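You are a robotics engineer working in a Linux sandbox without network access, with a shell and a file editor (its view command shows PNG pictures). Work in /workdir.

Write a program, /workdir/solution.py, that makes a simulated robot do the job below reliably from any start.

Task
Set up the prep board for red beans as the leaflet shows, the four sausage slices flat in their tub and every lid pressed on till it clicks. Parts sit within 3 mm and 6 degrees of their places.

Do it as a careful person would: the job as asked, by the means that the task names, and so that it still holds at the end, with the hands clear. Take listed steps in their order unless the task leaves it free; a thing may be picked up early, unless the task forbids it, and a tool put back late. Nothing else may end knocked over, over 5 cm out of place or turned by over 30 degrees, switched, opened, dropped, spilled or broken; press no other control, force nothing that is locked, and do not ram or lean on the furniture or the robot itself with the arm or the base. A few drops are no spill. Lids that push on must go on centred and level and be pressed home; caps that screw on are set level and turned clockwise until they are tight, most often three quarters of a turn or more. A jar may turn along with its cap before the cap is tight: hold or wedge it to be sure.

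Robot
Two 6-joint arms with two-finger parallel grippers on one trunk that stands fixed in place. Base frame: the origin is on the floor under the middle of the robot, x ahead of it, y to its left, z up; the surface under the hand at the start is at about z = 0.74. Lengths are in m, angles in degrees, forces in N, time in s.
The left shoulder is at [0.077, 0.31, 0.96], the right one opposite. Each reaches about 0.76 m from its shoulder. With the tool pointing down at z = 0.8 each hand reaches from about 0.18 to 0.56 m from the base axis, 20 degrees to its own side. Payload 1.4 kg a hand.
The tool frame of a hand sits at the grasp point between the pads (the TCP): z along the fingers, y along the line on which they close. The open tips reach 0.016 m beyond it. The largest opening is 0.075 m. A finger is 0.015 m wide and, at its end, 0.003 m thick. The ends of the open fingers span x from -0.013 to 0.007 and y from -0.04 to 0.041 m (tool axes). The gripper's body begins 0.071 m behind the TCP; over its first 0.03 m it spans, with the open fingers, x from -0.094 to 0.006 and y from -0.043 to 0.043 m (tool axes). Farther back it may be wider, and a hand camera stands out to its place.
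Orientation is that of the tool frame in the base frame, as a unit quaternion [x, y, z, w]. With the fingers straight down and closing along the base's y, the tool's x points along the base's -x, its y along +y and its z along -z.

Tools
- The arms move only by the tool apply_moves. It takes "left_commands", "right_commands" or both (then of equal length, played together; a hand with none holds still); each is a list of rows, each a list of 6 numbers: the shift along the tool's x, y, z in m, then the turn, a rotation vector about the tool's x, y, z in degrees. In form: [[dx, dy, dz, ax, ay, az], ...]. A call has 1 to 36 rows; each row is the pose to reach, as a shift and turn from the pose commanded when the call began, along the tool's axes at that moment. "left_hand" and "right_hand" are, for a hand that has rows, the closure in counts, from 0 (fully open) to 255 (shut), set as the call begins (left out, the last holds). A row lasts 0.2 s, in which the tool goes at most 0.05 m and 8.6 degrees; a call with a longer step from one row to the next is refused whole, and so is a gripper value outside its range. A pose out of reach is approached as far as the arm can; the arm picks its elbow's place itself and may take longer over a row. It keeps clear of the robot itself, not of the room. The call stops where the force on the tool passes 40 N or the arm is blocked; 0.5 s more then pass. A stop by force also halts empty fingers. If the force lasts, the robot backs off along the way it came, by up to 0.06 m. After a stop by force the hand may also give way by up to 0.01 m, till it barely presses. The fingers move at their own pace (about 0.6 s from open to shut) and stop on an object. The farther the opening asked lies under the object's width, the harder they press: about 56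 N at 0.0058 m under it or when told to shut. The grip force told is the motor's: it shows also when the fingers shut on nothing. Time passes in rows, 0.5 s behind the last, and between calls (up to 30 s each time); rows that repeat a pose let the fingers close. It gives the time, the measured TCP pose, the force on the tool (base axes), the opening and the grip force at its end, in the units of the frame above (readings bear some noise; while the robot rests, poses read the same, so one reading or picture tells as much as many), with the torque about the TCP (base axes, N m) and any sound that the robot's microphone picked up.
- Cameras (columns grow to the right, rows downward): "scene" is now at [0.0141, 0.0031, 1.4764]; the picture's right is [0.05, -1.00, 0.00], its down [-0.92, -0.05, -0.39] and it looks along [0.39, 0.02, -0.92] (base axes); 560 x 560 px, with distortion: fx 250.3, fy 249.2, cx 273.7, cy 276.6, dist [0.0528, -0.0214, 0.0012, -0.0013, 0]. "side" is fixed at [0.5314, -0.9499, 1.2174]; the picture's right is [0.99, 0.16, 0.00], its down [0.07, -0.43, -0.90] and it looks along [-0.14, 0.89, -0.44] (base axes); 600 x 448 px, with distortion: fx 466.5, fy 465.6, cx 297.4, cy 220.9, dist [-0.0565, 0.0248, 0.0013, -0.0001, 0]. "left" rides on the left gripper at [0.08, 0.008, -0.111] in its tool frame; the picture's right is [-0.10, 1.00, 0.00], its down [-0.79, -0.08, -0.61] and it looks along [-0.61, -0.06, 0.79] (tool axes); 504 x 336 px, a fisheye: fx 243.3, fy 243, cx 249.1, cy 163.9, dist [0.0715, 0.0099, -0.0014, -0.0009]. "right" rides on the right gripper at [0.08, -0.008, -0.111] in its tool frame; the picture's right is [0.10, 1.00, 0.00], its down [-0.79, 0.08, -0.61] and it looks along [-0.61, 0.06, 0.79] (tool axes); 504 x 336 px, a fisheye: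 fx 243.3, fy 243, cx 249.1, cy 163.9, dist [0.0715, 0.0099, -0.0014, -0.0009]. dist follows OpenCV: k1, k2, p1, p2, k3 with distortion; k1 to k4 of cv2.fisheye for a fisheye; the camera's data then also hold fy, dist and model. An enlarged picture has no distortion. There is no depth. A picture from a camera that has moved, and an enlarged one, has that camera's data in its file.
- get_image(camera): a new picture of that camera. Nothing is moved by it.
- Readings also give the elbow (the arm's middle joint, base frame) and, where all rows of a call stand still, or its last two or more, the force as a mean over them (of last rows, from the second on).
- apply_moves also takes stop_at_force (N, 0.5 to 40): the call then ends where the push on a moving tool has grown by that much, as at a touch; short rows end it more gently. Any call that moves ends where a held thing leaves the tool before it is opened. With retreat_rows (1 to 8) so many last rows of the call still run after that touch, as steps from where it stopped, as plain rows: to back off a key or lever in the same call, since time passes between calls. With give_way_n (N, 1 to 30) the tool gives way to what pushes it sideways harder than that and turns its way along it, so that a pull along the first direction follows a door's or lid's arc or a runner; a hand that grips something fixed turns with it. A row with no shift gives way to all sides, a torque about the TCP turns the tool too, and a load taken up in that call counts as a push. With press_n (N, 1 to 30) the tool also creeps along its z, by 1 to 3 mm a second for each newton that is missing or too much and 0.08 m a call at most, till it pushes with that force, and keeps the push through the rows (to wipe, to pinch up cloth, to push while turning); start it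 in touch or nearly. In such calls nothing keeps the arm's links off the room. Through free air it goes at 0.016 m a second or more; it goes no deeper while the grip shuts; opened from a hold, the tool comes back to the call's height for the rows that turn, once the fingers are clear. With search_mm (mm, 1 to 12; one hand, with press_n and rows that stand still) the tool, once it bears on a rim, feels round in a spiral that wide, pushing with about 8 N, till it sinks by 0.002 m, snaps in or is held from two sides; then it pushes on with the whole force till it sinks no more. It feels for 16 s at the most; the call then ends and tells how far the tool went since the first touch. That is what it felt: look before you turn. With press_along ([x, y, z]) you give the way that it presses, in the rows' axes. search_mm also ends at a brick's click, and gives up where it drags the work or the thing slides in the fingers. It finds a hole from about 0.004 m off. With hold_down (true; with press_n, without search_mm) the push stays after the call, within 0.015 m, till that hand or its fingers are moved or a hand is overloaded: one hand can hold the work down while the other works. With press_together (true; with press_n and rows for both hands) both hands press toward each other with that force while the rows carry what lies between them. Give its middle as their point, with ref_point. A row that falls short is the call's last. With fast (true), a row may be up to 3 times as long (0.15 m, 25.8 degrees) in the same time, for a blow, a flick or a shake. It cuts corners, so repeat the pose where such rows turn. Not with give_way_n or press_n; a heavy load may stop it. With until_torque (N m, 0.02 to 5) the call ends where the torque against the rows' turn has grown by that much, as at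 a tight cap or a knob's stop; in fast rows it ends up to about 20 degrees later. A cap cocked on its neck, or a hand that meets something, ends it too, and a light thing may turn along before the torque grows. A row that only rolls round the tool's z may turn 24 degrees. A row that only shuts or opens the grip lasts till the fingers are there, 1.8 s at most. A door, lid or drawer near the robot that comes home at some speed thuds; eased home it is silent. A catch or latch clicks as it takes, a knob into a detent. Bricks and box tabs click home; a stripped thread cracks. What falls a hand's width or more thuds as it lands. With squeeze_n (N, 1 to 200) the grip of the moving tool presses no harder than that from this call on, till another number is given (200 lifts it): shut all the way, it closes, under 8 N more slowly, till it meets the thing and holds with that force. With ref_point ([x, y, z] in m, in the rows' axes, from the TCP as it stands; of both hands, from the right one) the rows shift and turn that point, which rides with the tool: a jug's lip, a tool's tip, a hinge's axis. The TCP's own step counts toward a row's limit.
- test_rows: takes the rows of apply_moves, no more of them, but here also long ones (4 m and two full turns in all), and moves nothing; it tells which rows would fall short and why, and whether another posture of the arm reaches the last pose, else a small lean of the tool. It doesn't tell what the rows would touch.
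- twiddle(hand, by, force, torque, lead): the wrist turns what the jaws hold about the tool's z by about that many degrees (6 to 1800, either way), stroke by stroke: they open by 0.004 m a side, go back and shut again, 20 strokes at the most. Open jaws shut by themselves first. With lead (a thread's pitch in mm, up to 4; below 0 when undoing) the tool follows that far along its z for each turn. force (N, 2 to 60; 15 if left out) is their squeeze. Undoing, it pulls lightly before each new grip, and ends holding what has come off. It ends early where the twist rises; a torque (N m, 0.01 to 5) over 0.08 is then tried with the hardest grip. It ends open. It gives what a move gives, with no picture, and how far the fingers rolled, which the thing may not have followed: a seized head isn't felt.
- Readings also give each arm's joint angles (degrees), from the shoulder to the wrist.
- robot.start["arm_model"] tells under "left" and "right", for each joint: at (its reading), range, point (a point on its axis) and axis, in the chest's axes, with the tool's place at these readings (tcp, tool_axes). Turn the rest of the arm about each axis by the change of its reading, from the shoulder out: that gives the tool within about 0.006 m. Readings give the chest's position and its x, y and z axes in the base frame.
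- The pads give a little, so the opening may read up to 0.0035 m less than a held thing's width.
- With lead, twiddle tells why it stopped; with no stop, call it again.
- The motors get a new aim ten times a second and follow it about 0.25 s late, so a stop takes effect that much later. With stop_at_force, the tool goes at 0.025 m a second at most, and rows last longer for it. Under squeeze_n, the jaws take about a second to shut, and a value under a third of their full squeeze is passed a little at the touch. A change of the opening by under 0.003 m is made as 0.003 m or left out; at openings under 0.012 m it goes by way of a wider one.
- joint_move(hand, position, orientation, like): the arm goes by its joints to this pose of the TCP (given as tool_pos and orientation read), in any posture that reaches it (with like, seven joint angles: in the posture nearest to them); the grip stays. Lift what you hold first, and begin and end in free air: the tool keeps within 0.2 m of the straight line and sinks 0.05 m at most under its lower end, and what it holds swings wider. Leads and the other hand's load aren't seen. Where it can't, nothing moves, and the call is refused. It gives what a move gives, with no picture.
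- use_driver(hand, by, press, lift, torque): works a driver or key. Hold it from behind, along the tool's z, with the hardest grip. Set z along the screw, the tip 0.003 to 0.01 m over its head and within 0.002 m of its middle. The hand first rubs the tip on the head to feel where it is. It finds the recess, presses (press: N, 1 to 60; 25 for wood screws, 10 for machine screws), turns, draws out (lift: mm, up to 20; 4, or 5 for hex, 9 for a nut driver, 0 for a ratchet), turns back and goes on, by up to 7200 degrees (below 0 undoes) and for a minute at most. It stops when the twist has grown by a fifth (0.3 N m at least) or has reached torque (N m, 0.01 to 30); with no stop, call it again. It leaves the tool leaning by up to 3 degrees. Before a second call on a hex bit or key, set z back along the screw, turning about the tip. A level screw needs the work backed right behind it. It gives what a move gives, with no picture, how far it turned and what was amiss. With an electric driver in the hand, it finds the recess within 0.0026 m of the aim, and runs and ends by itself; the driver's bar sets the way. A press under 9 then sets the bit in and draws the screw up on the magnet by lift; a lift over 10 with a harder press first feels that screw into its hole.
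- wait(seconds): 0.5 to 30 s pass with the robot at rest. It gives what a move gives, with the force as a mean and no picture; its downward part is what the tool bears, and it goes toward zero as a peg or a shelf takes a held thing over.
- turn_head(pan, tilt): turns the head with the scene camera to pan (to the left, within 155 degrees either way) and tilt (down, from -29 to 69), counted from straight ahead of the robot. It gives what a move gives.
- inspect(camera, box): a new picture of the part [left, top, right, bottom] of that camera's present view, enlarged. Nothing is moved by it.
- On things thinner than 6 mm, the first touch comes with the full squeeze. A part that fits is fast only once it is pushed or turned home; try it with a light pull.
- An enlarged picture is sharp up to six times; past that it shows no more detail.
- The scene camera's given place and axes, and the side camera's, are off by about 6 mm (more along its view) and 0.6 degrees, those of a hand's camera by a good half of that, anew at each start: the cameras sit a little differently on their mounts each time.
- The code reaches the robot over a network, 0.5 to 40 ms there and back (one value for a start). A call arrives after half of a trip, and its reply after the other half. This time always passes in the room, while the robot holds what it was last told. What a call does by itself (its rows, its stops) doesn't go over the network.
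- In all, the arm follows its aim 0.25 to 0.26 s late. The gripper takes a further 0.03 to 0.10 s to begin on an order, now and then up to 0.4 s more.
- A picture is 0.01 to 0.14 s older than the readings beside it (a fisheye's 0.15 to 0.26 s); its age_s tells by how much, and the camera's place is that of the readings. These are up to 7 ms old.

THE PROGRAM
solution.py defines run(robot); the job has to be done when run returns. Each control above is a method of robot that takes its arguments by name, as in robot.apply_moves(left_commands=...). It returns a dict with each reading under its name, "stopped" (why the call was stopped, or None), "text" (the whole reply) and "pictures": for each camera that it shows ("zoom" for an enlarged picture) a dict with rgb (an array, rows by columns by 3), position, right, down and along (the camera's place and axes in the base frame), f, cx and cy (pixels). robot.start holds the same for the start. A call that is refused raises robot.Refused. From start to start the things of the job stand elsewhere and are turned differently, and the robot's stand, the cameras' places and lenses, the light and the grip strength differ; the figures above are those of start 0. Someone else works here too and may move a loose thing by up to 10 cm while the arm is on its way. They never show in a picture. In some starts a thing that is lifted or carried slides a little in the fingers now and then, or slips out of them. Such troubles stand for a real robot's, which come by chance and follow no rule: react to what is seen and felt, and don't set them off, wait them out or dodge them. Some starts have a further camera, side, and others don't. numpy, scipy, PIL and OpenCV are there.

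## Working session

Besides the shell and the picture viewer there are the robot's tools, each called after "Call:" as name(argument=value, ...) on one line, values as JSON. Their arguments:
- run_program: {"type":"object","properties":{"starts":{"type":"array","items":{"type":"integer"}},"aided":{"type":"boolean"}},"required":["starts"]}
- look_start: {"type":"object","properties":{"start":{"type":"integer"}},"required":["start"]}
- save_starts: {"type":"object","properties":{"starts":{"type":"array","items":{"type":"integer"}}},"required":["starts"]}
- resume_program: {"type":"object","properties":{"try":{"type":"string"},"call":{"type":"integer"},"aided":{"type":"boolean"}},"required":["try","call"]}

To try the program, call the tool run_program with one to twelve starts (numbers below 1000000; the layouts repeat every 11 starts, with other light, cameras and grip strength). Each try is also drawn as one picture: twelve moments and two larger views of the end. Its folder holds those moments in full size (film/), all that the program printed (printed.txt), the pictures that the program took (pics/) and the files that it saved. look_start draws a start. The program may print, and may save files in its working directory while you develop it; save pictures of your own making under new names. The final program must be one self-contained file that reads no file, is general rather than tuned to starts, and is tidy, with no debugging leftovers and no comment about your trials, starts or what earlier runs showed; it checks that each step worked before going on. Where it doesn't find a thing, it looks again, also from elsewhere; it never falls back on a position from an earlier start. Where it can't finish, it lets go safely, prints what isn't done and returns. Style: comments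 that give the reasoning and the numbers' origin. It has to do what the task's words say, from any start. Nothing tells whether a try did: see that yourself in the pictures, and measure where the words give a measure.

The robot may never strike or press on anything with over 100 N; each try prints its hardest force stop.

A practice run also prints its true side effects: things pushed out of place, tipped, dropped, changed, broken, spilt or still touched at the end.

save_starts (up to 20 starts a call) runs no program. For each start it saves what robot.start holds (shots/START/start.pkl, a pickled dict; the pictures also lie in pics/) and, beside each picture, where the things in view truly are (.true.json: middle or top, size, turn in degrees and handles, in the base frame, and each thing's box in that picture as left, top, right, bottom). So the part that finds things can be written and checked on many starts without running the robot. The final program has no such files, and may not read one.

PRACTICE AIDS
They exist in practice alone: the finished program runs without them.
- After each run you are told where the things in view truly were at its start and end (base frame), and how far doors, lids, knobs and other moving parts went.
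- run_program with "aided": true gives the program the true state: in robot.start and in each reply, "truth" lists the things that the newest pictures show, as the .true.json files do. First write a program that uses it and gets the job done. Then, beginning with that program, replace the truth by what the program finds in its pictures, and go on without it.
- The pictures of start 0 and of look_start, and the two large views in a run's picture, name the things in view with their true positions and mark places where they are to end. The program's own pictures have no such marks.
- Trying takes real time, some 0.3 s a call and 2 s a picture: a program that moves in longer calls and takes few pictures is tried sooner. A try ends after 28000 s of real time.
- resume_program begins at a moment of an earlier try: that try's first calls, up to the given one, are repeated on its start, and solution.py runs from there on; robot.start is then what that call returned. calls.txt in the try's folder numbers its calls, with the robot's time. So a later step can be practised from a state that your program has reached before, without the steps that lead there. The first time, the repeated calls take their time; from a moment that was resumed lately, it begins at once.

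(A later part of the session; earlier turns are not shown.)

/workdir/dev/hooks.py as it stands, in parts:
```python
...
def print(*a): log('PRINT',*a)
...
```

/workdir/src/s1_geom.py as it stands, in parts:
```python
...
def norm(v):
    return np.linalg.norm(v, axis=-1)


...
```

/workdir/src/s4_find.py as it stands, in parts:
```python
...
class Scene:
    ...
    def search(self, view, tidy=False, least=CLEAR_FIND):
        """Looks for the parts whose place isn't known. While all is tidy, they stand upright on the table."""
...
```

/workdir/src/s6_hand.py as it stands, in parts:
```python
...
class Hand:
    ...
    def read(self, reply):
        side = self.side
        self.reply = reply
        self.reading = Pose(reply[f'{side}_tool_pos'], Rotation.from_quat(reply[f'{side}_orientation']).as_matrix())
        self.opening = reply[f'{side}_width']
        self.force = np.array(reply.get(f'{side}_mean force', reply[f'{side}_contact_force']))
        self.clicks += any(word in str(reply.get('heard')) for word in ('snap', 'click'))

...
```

```bash
cd /workdir/dev; cat > h11.py <<'E'
import glob,re,numpy as np,os
for d in sorted(glob.glob('/workdir/runs/0[2345]*')):
    if not os.path.exists(d+'/log.txt'): continue
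    L=open(d+'/log.txt').read().split('\n')
    for i,l in enumerate(L):
        m=re.search(r'DRAW_IN (.*?) \[(.*?)\] (\w+) \[(.*?)\]',l)
        if not m: continue
        p=np.array(m[2].split(),float); pull=np.array(m[4].split(),float)
        k=[j for j in range(i,min(i+40,len(L))) if 'STROKE' in L[j]]
        if not k: continue
        s=[x for x in L[k[0]+1:k[0]+9] if ' send ' in x][:2]
        try: z=[float(re.search(r' z=([\d.]+)',x)[1]) for x in s]; F=[eval(re.search(r'F=(\[.*?\])',x)[1]) for x in s]
        except Exception: continue
        print(os.path.basename(d)[:14],m[1][:10],p[:2].round(3),'pull',round(np.linalg.norm(pull)*1e3),'f',L[k[0]].split()[-1][:4],'dz',round((z[1]-z[0])*1e3),F,'SLID' if z[1]-z[0]<-.005 else '')
E
python h11.py | tail -n 70 | cut -c1-150
```

```text
035_start53 sausage sl [ 0.752 -0.427] pull 50 f 3.69 dz -10 [[-2.8, 0.8, 4.3], [2.7, -0.4, -0.2]] SLID
035_start53 sausage sl [ 0.75  -0.423] pull 50 f 4.1 dz -10 [[-3.3, 0.3, 4.7], [2.8, -0.1, -0.1]] SLID
035_start53 sausage sl [ 0.75  -0.423] pull 50 f 4.5 dz -10 [[-0.1, -0.1, 3.8], [2.9, -0.4, 0.1]] SLID
035_start53 sausage sl [ 0.751 -0.423] pull 50 f 4.9 dz -10 [[-1.1, 0.4, 4.9], [3.5, -0.4, 0.5]] SLID
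037_start56 white lid [ 0.797 -0.367] pull 90 f 5.4 dz -11 [[-1.7, -0.0, 6.0], [2.9, -0.0, 0.5]] SLID
037_start56 white lid [ 0.777 -0.365] pull 70 f 5.8 dz -11 [[-0.8, -0.0, 4.8], [2.6, 0.1, -0.0]] SLID
037_start56 white lid [ 0.772 -0.364] pull 65 f 6.2 dz -11 [[-1.9, -0.2, 5.4], [3.0, 0.2, 0.0]] SLID
037_start56 white lid [ 0.773 -0.364] pull 65 f 6.6 dz -11 [[-1.0, 0.1, 5.9], [3.4, 0.1, 0.5]] SLID
037_start57 green lid [ 0.73  -0.453] pull 35 f 5.4 dz 0 [[-1.4, 0.6, 6.5], [2.9, -0.6, 3.5]] 
037_start58 green lid [ 0.746 -0.391] pull 40 f 5.4 dz 1 [[-2.5, 0.7, 6.1], [1.8, -0.7, 4.2]] 
038_start62 green lid [ 0.749 -0.378] pull 40 f 5.4 dz -12 [[-0.8, -0.3, 5.6], [2.2, -0.0, 0.6]] SLID
038_start62 green lid [ 0.752 -0.378] pull 45 f 5.8 dz -12 [[0.2, 0.4, 6.0], [3.2, -0.8, 0.8]] SLID
038_start62 green lid [ 0.757 -0.379] pull 50 f 6.2 dz -12 [[-1.7, 0.2, 6.4], [3.4, -0.3, 0.4]] SLID
038_start62 green lid [ 0.757 -0.379] pull 50 f 6.6 dz 0 [[-3.8, 0.7, 7.0], [3.4, -0.2, 4.2]] 
038_start63 yellow lid [ 0.708 -0.074] pull 35 f 5.4 dz 0 [[-0.9, -0.4, 5.7], [3.0, 0.9, 3.3]] 
038_start63 red lid [ 0.747 -0.263] pull 35 f 5.4 dz 1 [[-3.1, -0.1, 6.2], [3.4, 0.3, 3.3]] 
038_start64 red lid [ 0.767 -0.522] pull 90 f 5.4 dz -1 [[-1.3, 0.3, 4.8], [2.6, -0.2, 3.2]] 
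038_start64 sausage sl [ 0.745 -0.435] pull 45 f 3.69 dz -10 [[-1.5, 0.3, 4.0], [2.7, -0.4, -0.2]] SLID
038_start64 sausage sl [ 0.745 -0.435] pull 45 f 4.1 dz -10 [[-1.2, 0.3, 4.2], [2.9, -0.1, -0.1]] SLID
038_start64 sausage sl [ 0.746 -0.435] pull 45 f 4.5 dz -10 [[-0.3, 0.2, 4.1], [3.3, -0.2, -0.2]] SLID
038_start64 sausage sl [ 0.746 -0.435] pull 45 f 4.9 dz -10 [[-3.1, 0.8, 5.2], [2.1, -0.2, 0.5]] SLID
039_start63 yellow lid [ 0.709 -0.074] pull 35 f 5.4 dz 0 [[-2.3, -1.0, 5.5], [3.6, 0.8, 3.6]] 
039_start63 red lid [ 0.748 -0.263] pull 35 f 5.4 dz 1 [[-4.6, -0.8, 7.4], [3.0, 0.8, 3.8]] 
039_start67 white lid [ 0.786 -0.356] pull 75 f 5.4 dz 0 [[-1.5, -0.0, 6.0], [2.2, 0.0, 3.4]] 
040_start68 green lid [ 0.736 -0.438] pull 35 f 5.4 dz -11 [[-3.8, 0.9, 5.2], [3.6, -1.0, 0.0]] SLID
040_start68 green lid [ 0.736 -0.438] pull 35 f 5.8 dz -11 [[-3.1, 0.9, 6.7], [3.6, -0.5, 0.4]] SLID
040_start68 green lid [ 0.737 -0.438] pull 40 f 6.2 dz 0 [[-3.6, 0.9, 6.1], [3.2, -0.6, 3.8]] 
040_start69 green lid [ 0.741 -0.394] pull 35 f 5.4 dz 1 [[-2.5, 0.8, 5.9], [2.9, -0.8, 3.4]] 
040_start70 white lid [ 0.735 -0.504] pull 55 f 5.4 dz -11 [[-2.7, 0.7, 6.1], [3.3, -0.7, 0.5]] SLID
040_start70 white lid [ 0.736 -0.505] pull 55 f 5.8 dz -11 [[-3.3, 0.9, 6.8], [3.2, -0.7, 1.1]] SLID
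040_start70 white lid [ 0.737 -0.505] pull 55 f 6.2 dz -10 [[-3.5, 1.4, 6.9], [3.6, -0.5, 1.2]] SLID
040_start70 white lid [ 0.738 -0.505] pull 55 f 6.6 dz -10 [[-3.4, 0.8, 7.0], [3.7, -0.9, 1.4]] SLID
040_start73 green lid [ 0.748 -0.369] pull 40 f 5.4 dz 1 [[-1.7, 0.0, 5.9], [2.4, -0.3, 3.0]] 
040_start74 yellow lid [ 0.711 -0.081] pull 35 f 5.4 dz 0 [[-1.3, -0.5, 5.6], [1.9, 0.4, 4.5]] 
040_start74 yellow lid [ 0.705 -0.082] pull 30 f 5.8 dz 1 [[-3.9, -1.5, 6.2], [2.8, 0.8, 3.5]] 
040_start74 red lid [ 0.751 -0.27 ] pull 40 f 5.4 dz 0 [[-2.3, -0.0, 6.5], [1.9, 0.2, 4.0]] 
040_start74 sausage sl [ 0.712 -0.016] pull 60 f 3.69 dz -7 [[-2.1, -0.7, 4.2], [2.8, 0.3, 1.3]] SLID
040_start74 sausage sl [ 0.712 -0.016] pull 50 f 4.1 dz 0 [[-3.2, -1.4, 5.3], [2.9, 1.4, 2.6]] 
040_start75 red lid [ 0.776 -0.509] pull 95 f 5.4 dz -12 [[-0.8, 0.2, 5.2], [3.1, -0.6, 0.6]] SLID
040_start75 red lid [ 0.746 -0.506] pull 65 f 5.8 dz -12 [[0.6, -0.1, 4.9], [3.1, -0.4, 0.8]] SLID
040_start75 red lid [ 0.746 -0.506] pull 65 f 6.2 dz -12 [[-1.7, 1.0, 6.0], [3.5, -0.4, 1.0]] SLID
040_start75 red lid [ 0.746 -0.506] pull 65 f 6.6 dz -11 [[-2.1, 0.6, 6.7], [3.2, -0.4, 1.0]] SLID
040_start75 sausage sl [ 0.753 -0.424] pull 50 f 3.69 dz -10 [[-0.4, 0.0, 4.4], [3.1, -0.2, -0.2]] SLID
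040_start75 sausage sl [ 0.752 -0.422] pull 50 f 4.1 dz -10 [[-1.6, 0.3, 4.5], [3.0, -0.3, -0.0]] SLID
040_start75 sausage sl [ 0.752 -0.422] pull 50 f 4.5 dz -10 [[-2.8, 0.7, 5.1], [3.3, -0.2, -0.1]] SLID
040_start75 sausage sl [ 0.753 -0.422] pull 50 f 4.9 dz -10 [[-0.5, 0.1, 4.6], [3.6, -0.4, 0.4]] SLID
040_start78 white lid [ 0.797 -0.35 ] pull 85 f 5.4 dz 1 [[-2.8, 0.2, 5.6], [1.9, 0.0, 2.9]] 
045_start90 green lid [ 0.741 -0.449] pull 45 f 5.4 dz 1 [[-3.3, 0.7, 6.8], [2.7, -0.5, 3.1]] 
048_start68 green lid [ 0.736 -0.438] pull 35 f 5.4 dz -11 [[-2.0, 0.8, 5.0], [2.7, -0.8, 0.3]] SLID
048_start68 green lid [ 0.736 -0.438] pull 40 f 5.8 dz -12 [[-2.4, 0.6, 5.6], [3.4, -0.7, 0.6]] SLID
048_start68 green lid [ 0.737 -0.438] pull 40 f 6.2 dz 0 [[-3.4, 0.7, 6.5], [2.5, -0.5, 4.6]] 
049_start68 green lid [ 0.736 -0.438] pull 35 f 5.4 dz -11 [[-2.0, 0.6, 5.9], [3.5, -0.9, -0.0]] SLID
049_start68 green lid [ 0.736 -0.438] pull 35 f 5.8 dz -11 [[-2.1, 1.1, 6.4], [3.8, -0.8, 0.3]] SLID
049_start68 green lid [ 0.736 -0.438] pull 35 f 6.2 dz 0 [[-1.5, 0.8, 6.8], [3.4, -0.8, 3.9]] 
049_start77 sausage sl [ 0.683 -0.014] pull 35 f 3.69 dz -10 [[0.0, 0.0, 2.9], [2.8, 1.2, -0.4]] SLID
049_start77 sausage sl [ 0.683 -0.014] pull 35 f 4.1 dz -10 [[-1.6, -0.6, 3.6], [2.3, 1.4, 0.3]] SLID
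049_start77 sausage sl [ 0.683 -0.013] pull 35 f 4.5 dz -9 [[-0.4, -0.1, 4.6], [3.0, 1.4, 0.2]] SLID
049_start77 sausage sl [ 0.684 -0.013] pull 35 f 4.9 dz -9 [[-2.3, -1.2, 4.7], [3.0, 1.4, 0.2]] SLID
051_start64 sausage sl [ 0.745 -0.435] pull 45 f 3.69 dz -9 [[-2.2, 0.8, 4.4], [2.8, -0.5, -0.4]] SLID
051_start64 sausage sl [ 0.745 -0.435] pull 45 f 4.1 dz -10 [[-2.7, 0.6, 4.7], [3.1, -0.5, -0.1]] SLID
051_start64 sausage sl [ 0.746 -0.435] pull 45 f 4.5 dz -10 [[-1.2, 0.4, 4.7], [3.1, -0.7, 0.1]] SLID
051_start64 sausage sl [ 0.746 -0.435] pull 45 f 4.9 dz -10 [[-2.1, 0.3, 5.0], [3.2, -0.2, 0.0]] SLID
051_start75 sausage sl [ 0.752 -0.422] pull 50 f 3.69 dz -10 [[-2.4, 0.8, 3.7], [2.8, -0.6, -0.6]] SLID
051_start75 sausage sl [ 0.71  -0.506] pull 30 f 4.1 dz -10 [[0.6, -0.2, 3.5], [1.6, -0.3, 0.3]] SLID
051_start75 sausage sl [ 0.711 -0.506] pull 30 f 4.5 dz -10 [[-2.8, 1.3, 4.6], [3.3, -0.8, 0.4]] SLID
051_start75 sausage sl [ 0.711 -0.506] pull 30 f 4.9 dz -9 [[-0.8, 0.6, 5.0], [3.3, -0.9, 0.6]] SLID
055_start30004 green lid [ 0.745 -0.365] pull 35 f 5.4 dz -11 [[-3.4, 0.2, 6.4], [3.2, -0.3, 0.2]] SLID
055_start30004 green lid [ 0.744 -0.366] pull 35 f 5.8 dz -11 [[-1.5, 0.6, 6.3], [3.4, -0.1, 0.3]] SLID
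055_start30004 green lid [ 0.765 -0.367] pull 55 f 6.2 dz -11 [[-3.1, 0.8, 6.0], [3.2, -0.0, 0.7]] SLID
055_start30004 green lid [ 0.765 -0.367] pull 55 f 6.6 dz 0 [[-1.4, 0.0, 6.1], [3.0, 0.0, 4.1]] 
```

```bash
cd /workdir/dev; sed -n 1,210p ../src/s3*.py; ls ../runs/055_start30004/*.jpg | head -20
```

```text
# ---------------------------------------------------------------------------
# The arms' build
# ---------------------------------------------------------------------------

SIDES = {'left': 1, 'right': -1}
# Link lengths from robot.start['arm_model'], turned back to the upright pose.
SHOULDER_OFFSET, UPPER_ARM, FOREARM, WRIST = 0.02, 0.264, np.array([-0.06, 0, 0.245]), 0.074
TOOL = np.array([0.044, 0, 0.1663])
# The joints' ranges less their readings' errors, in angles in which both arms are alike.
# The elbow is straight at 14 degrees; short of 26 it would be hard to steer.
JOINT_LOW = np.array([-142, -82, 26, -80, -79, -108]) * DEG
JOINT_HIGH = np.array([142, 112, 168, 84, 79, 108]) * DEG
# Places to work at are planned within these; on the way and in pressing, there is this much more.
JOINT_SPARE = 3 * DEG
JOINT_AXES = (2, 1, 1, 1, 0, 2)
# N m per rad: a joint's torque over what its reading yields while the tool presses on something.
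JOINT_STIFFNESS = np.array([400, 400, 350, 22, 18, 10])
FULL_OPENING = 0.075
TIP = 0.016  # the fingertips reach that far beyond the TCP


def arm_base(side):
    return np.array([0.06, 0.3 * SIDES[side], 0.96])


def arm_frames(side, q):
    """The frames of the six links, each at its joint, and the tool's."""
    steps = (((SHOULDER_OFFSET, 0, 0), rot_y), ((0, 0, UPPER_ARM), rot_y), (FOREARM, rot_y),
             ((0, 0, WRIST), rot_x), ((0, 0, 0), rot_z))
    frames = [Pose(arm_base(side), rot_z(q[0]))]
    for (offset, turn), angle in zip(steps, q[1:]):
        frames.append(frames[-1] @ Pose(offset, turn(angle)))
    return frames + [frames[-1] @ Pose(TOOL)]


def solve_arm(side, tool):
    """The joint angles (elbow up) that give this tool pose; if it is too far, the elbow is straight."""
    wrist = tool.p - tool.R @ TOOL - arm_base(side)
    heading = math.atan2(wrist[1], wrist[0])
    m = rot_z(-heading) @ tool.R
    pitch = math.atan2(m[0, 2], m[2, 2]) % (2 * math.pi)
    out = math.hypot(wrist[0], wrist[1]) - SHOULDER_OFFSET - WRIST * math.sin(pitch)
    up = wrist[2] - WRIST * math.cos(pitch)
    forearm = math.hypot(FOREARM[0], FOREARM[2])
    cosine = (out * out + up * up - UPPER_ARM ** 2 - forearm ** 2) / (2 * UPPER_ARM * forearm)
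    cosine = max(-1.0, min(1.0, cosine))
    bend = math.acos(cosine)
    shoulder = math.atan2(out, up) - math.atan2(forearm * math.sin(bend), UPPER_ARM + forearm * cosine)
    elbow = bend + math.atan2(-FOREARM[0], FOREARM[2])
    return np.array([heading, shoulder, elbow, pitch - shoulder - elbow,
                     -math.asin(max(-1.0, min(1.0, m[1, 2]))), math.atan2(m[1, 0], m[1, 1])])


def tool_axes(heading, tilt):
    """Fingers down and closing level, then tipped by tilt toward heading, away from the camera."""
    return rot_z(heading) @ rot_y(math.pi - tilt)


@functools.cache
def camera_mount(side):
    """The hand camera's nominal pose in the tool frame."""
    s = SIDES[side]
    axes = np.array([[-0.0974 * s, 0.9952, 0], [-0.7871, -0.077 * s, -0.612],
                     [-0.6091, -0.0596 * s, 0.7908]]).T
    return Pose((0.0803, 0.008 * s, -0.111), Rotation.from_matrix(axes).as_matrix())


# A finger as two convex pieces, by corners (x, thickness, z) in the tool frame.
FINGER_PIECES = (
    ((0.007, 0.003, TIP), (-0.008, 0.003, TIP), (-0.05, 0.012, -0.024),
     (-0.05, 0.021, -0.07), (0.007, 0.021, -0.07), (0.007, 0.021, -0.055)),
    ((-0.05, 0.012, -0.024), (-0.097, 0.021, -0.04), (-0.097, 0.021, -0.056), (-0.05, 0.021, -0.07)),
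)


def hide_gripper(view, tool, opening, margin):
    """Masks the hand in its own camera's picture."""
    pieces = [[(x, y, z) for x in (0.009, -0.095) for y in (-0.045, 0.045) for z in (-0.062, -0.09)]]
    for sign in (1, -1):
        for piece in FINGER_PIECES:
            pieces.append([(x, sign * (opening / 2 + dy), z)
                           for x, thickness, z in piece for dy in (0, thickness)])
    for piece in pieces:
        view.hide(tool.world(piece), margin * view.focal[0])


class Fingers:
    """The fingers' outline as their own camera sees it, measured in its pictures:
    the inner face's far edge (x, z) and the front face's outer edge (thickness, z)."""

    kind = 'fingers'
    INNER = ((0.007, 0.0161), (-0.0042, 0.0161), (-0.015, 0.0043), (-0.025, -0.0106))
    OUTER = ((0.0025, 0.016), (0.00715, -0.0105), (0.0128, -0.024))
    TONE = (-1.1, 0, 0)

    def __init__(self, opening):
        self.pose, self.opening = Pose(), opening

    def edges(self, eye):
        parts = []
        for sign in (1, -1):
            inner = [np.array([x, sign * self.opening / 2, z]) for x, z in self.INNER]
            outer = [np.array([0.007, sign * (self.opening / 2 + t), z]) for t, z in self.OUTER]
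            for corners, outward in ((inner, (-0.3, 0, 1)), (outer, (0, sign, 0))):
                for a, b in zip(corners, corners[1:]):
                    parts.append(Edges(line(a, b, 10, 0.12), unit(b - a), outward, self.TONE))
        return Edges.join(parts).placed(self.pose)


def weight_torques(frames):
    """About what torque (N m) the arm's weight puts on its second to fifth joint."""
    masses = ((1.2, (frames[1].p + frames[2].p) / 2), (1.0, (frames[2].p + frames[3].p) / 2),
              (0.45, frames[4].p), (1.0, frames[5].world([0.003, 0, 0.055])))
    torques = []
    for joint, axis in ((1, 1), (2, 1), (3, 1), (4, 0)):
        lever = sum(mass * (centre - frames[joint].p) for mass, centre in masses[joint - 1:])
        torques.append(9.81 * (lever[0] * frames[joint].R[1, axis] - lever[1] * frames[joint].R[0, axis]))
    return np.array(torques)


class Calibration:
    """Where an arm's hand truly is when it is read at some pose.

    A Kalman filter learns it from the hand camera's views of the things. Its state:
    six joint offsets, four joints' flex under weight (rad per N m), the shift and
    tilt of the arm's base, and a rest that holds only near the last view."""

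    OFFSET, FLEX, BASE, REST = slice(0, 6), slice(6, 10), slice(10, 15), slice(15, 21)
    # Offsets of 2.5 degrees a joint add up to the 2 to 6 degrees by which the hand is said to be off.
    SIGMAS = np.r_[[2.5 * DEG] * 6, 0.001, 0.002, 0.01, 0.01, [0.008] * 3, [0.5 * DEG] * 2,
                   [0.0015] * 3, [0.3 * DEG] * 3]

    def __init__(self, side):
        self.side = side
        self.state = np.zeros(len(self.SIGMAS))
        self.doubt = np.diag(self.SIGMAS ** 2)
        self.last_view = Pose()
        self.caution = 0.0  # how much more than foreseen the elbow's and the wrist's ranges fall short

    def nearness(self, tool):
        step = self.last_view.step_to(tool)
        return math.exp(-(norm(step[:3]) / 0.25) ** 2 - (norm(step[3:]) / (60 * DEG)) ** 2)

    def joint_errors(self, q, state):
        return state[self.OFFSET] + np.r_[0, state[self.FLEX] * weight_torques(arm_frames(self.side, q)), 0]

    def base_error(self, state):
        base = Pose(arm_base(self.side))
        return base.nudged(np.r_[state[self.BASE], 0]) @ base.inverse()

    def true_pose(self, reading, state=None):
        state = self.state if state is None else state
        q = solve_arm(self.side, reading)
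        tool = self.base_error(state) @ arm_frames(self.side, q + self.joint_errors(q, state))[-1]
        return tool.nudged(state[self.REST] * self.nearness(tool))

    def joints_for(self, tool):
        """The joint readings at which the hand truly is at this pose."""
        bare = tool.nudged(-self.state[self.REST] * self.nearness(tool))
        q = solve_arm(self.side, self.base_error(self.state).inverse() @ bare)
        return q - self.joint_errors(q, self.state)

    def ranges(self, spare=0.0):
        """The lowest and the highest readings that the joints can be driven to.

        If the hand truly is pitched farther in than it is read, the elbow stalls in
        stretching and the wrist in bending up to two degrees sooner for each degree."""
        sooner = 2 * max(0.0, self.state[1:4].sum()) + self.caution
        return JOINT_LOW - spare + (0, 0, sooner, 0, 0, 0), JOINT_HIGH + spare - (0, 0, 0, sooner, 0, 0)

    def reaching(self, tool, spare=0.0):
        """The joint readings for a true pose, or None if it is out of reach."""
        q, (low, high) = self.joints_for(tool), self.ranges(spare)
        return q if (q > low).all() and (q < high).all() else None

    def confine(self, q):
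        """Joint readings brought into range; for the elbow, the hand is drawn in without turning."""
        low, high = self.ranges(JOINT_SPARE)
        return np.clip(q + max(0.0, low[2] - q[2]) * np.array([0, -0.5, 1, -0.5, 0, 0]), low, high)

    def within_reach(self, tool):
        """A true pose, or where the hand comes to instead if that is out of reach."""
        if self.reaching(tool, JOINT_SPARE) is not None:
            return tool
        return self.true_pose(arm_frames(self.side, self.confine(self.joints_for(tool)))[-1])

    def expect(self, reading, mount):
        """The camera's pose and its covariance for a new view."""
        tool = self.true_pose(reading)
        # Some of the rest is renewed at every view, since repeated views err alike.
        keep = np.ones(len(self.state))
        keep[self.REST] = min(self.nearness(tool), 0.85)
        self.state[self.REST] *= self.nearness(tool)
        self.doubt = self.doubt * np.outer(keep, keep) + np.diag((1 - keep ** 2) * self.SIGMAS ** 2)
        self.last_view = tool
        self.expected = self.true_pose(reading) @ mount
        self.jacobian = np.array([self.expected.step_to(self.true_pose(reading, self.state + step) @ mount)
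                                  for step in 1e-5 * np.eye(len(self.state))]).T / 1e-5
        return self.expected, self.jacobian @ self.doubt @ self.jacobian.T

    def learn(self, reading, mount, camera, camera_doubt):
        """Takes over the pose and covariance that a fit has made of the expected ones."""
        before = self.jacobian @ self.doubt @ self.jacobian.T
        gain = self.doubt @ self.jacobian.T @ np.linalg.inv(before)
        for _ in range(3):
            self.state += gain @ (self.true_pose(reading) @ mount).step_to(camera)
            self.last_view = self.true_pose(reading)
        self.doubt = self.doubt + gain @ (camera_doubt - before) @ gain.T


../runs/055_start30004/v0011.jpg
../runs/055_start30004/v0014.jpg
../runs/055_start30004/v0017.jpg
../runs/055_start30004/v0021.jpg
../runs/055_start30004/v0024.jpg
../runs/055_start30004/v0027.jpg
../runs/055_start30004/v0030.jpg
../runs/055_start30004/v0043.jpg
../runs/055_start30004/v0056.jpg
../runs/055_start30004/v0069.jpg
../runs/055_start30004/v0082.jpg
../runs/055_start30004/v0084.jpg
../runs/055_start30004/v0091.jpg
../runs/055_start30004/v0093.jpg
../runs/055_start30004/v0101.jpg
../runs/055_start30004/v0103.jpg
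../runs/055_start30004/v0112.jpg
../runs/055_start30004/v0114.jpg
```

```bash
cd /workdir; ls; ls dev | head -100; wc -l src/s*.py solution.py; md5sum solution.py dev/final_054.py
```

```text
dev
k0.py
pics
runs
shots
solution.py
src
src_bak1
src_bak10
src_bak2
src_bak3
src_bak4
src_bak5
src_bak6
src_bak7
src_bak8
src_bak9
start0
a.out
a1.py
a10.py
a11.py
a12.py
a13.py
a14.py
a15.py
a16.py
a17.py
a18.py
a19.py
a2.py
a20.py
a21.py
a22.py
a23.py
a24.py
a25.py
a26.py
a27.py
a28.py
a3.py
a4.py
a5.py
a6.py
a7.py
a8.py
a9.py
b.out
b1.py
b2.py
b3.py
b4.pkl
b4.py
b5.py
b6.py
b7.py
base0.py
c.out
c1.py
c2.py
c3.py
c4.py
cal3.pkl
d.out
drops.pkl
ds.sh
e1.py
e10.py
e2.py
e3.py
e4.py
e5.py
e6.py
e7.py
e9.py
ed.py
ex.pkl
f1.py
f1a.out
f1b.out
final_041.py
final_046.py
final_054.py
fs.sh
g1.py
g2.py
g3.py
g4.py
g5.py
g6.py
g7.py
g8.py
h1.py
h10.py
h11.py
h2.py
h3.py
h4.py
h4_0.pkl
h4_1.pkl
h5.py
h6.py
h7.py
h7_0.out
h7_1.out
h8.py
h9.py
held.pkl
hooks.py
k0.out
k1.out
k1.py
k2.py
k2a.out
k2b.out
k3.py
k3a.out
k4.py
   117 src/s1_geom.py
   546 src/s2_vision.py
   210 src/s3_arm.py
   478 src/s4_find.py
   574 src/s5_plan.py
   313 src/s6_hand.py
   536 src/s7_job.py
  2774 solution.py
  5548 total
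fb98a4e03a0cad6d1b64f04f2d89056d  solution.py
fb98a4e03a0cad6d1b64f04f2d89056d  dev/final_054.py
```

```bash
cd /workdir; cat src/s5.py
```

```text
cat: src/s5.py: No such file or directory
```

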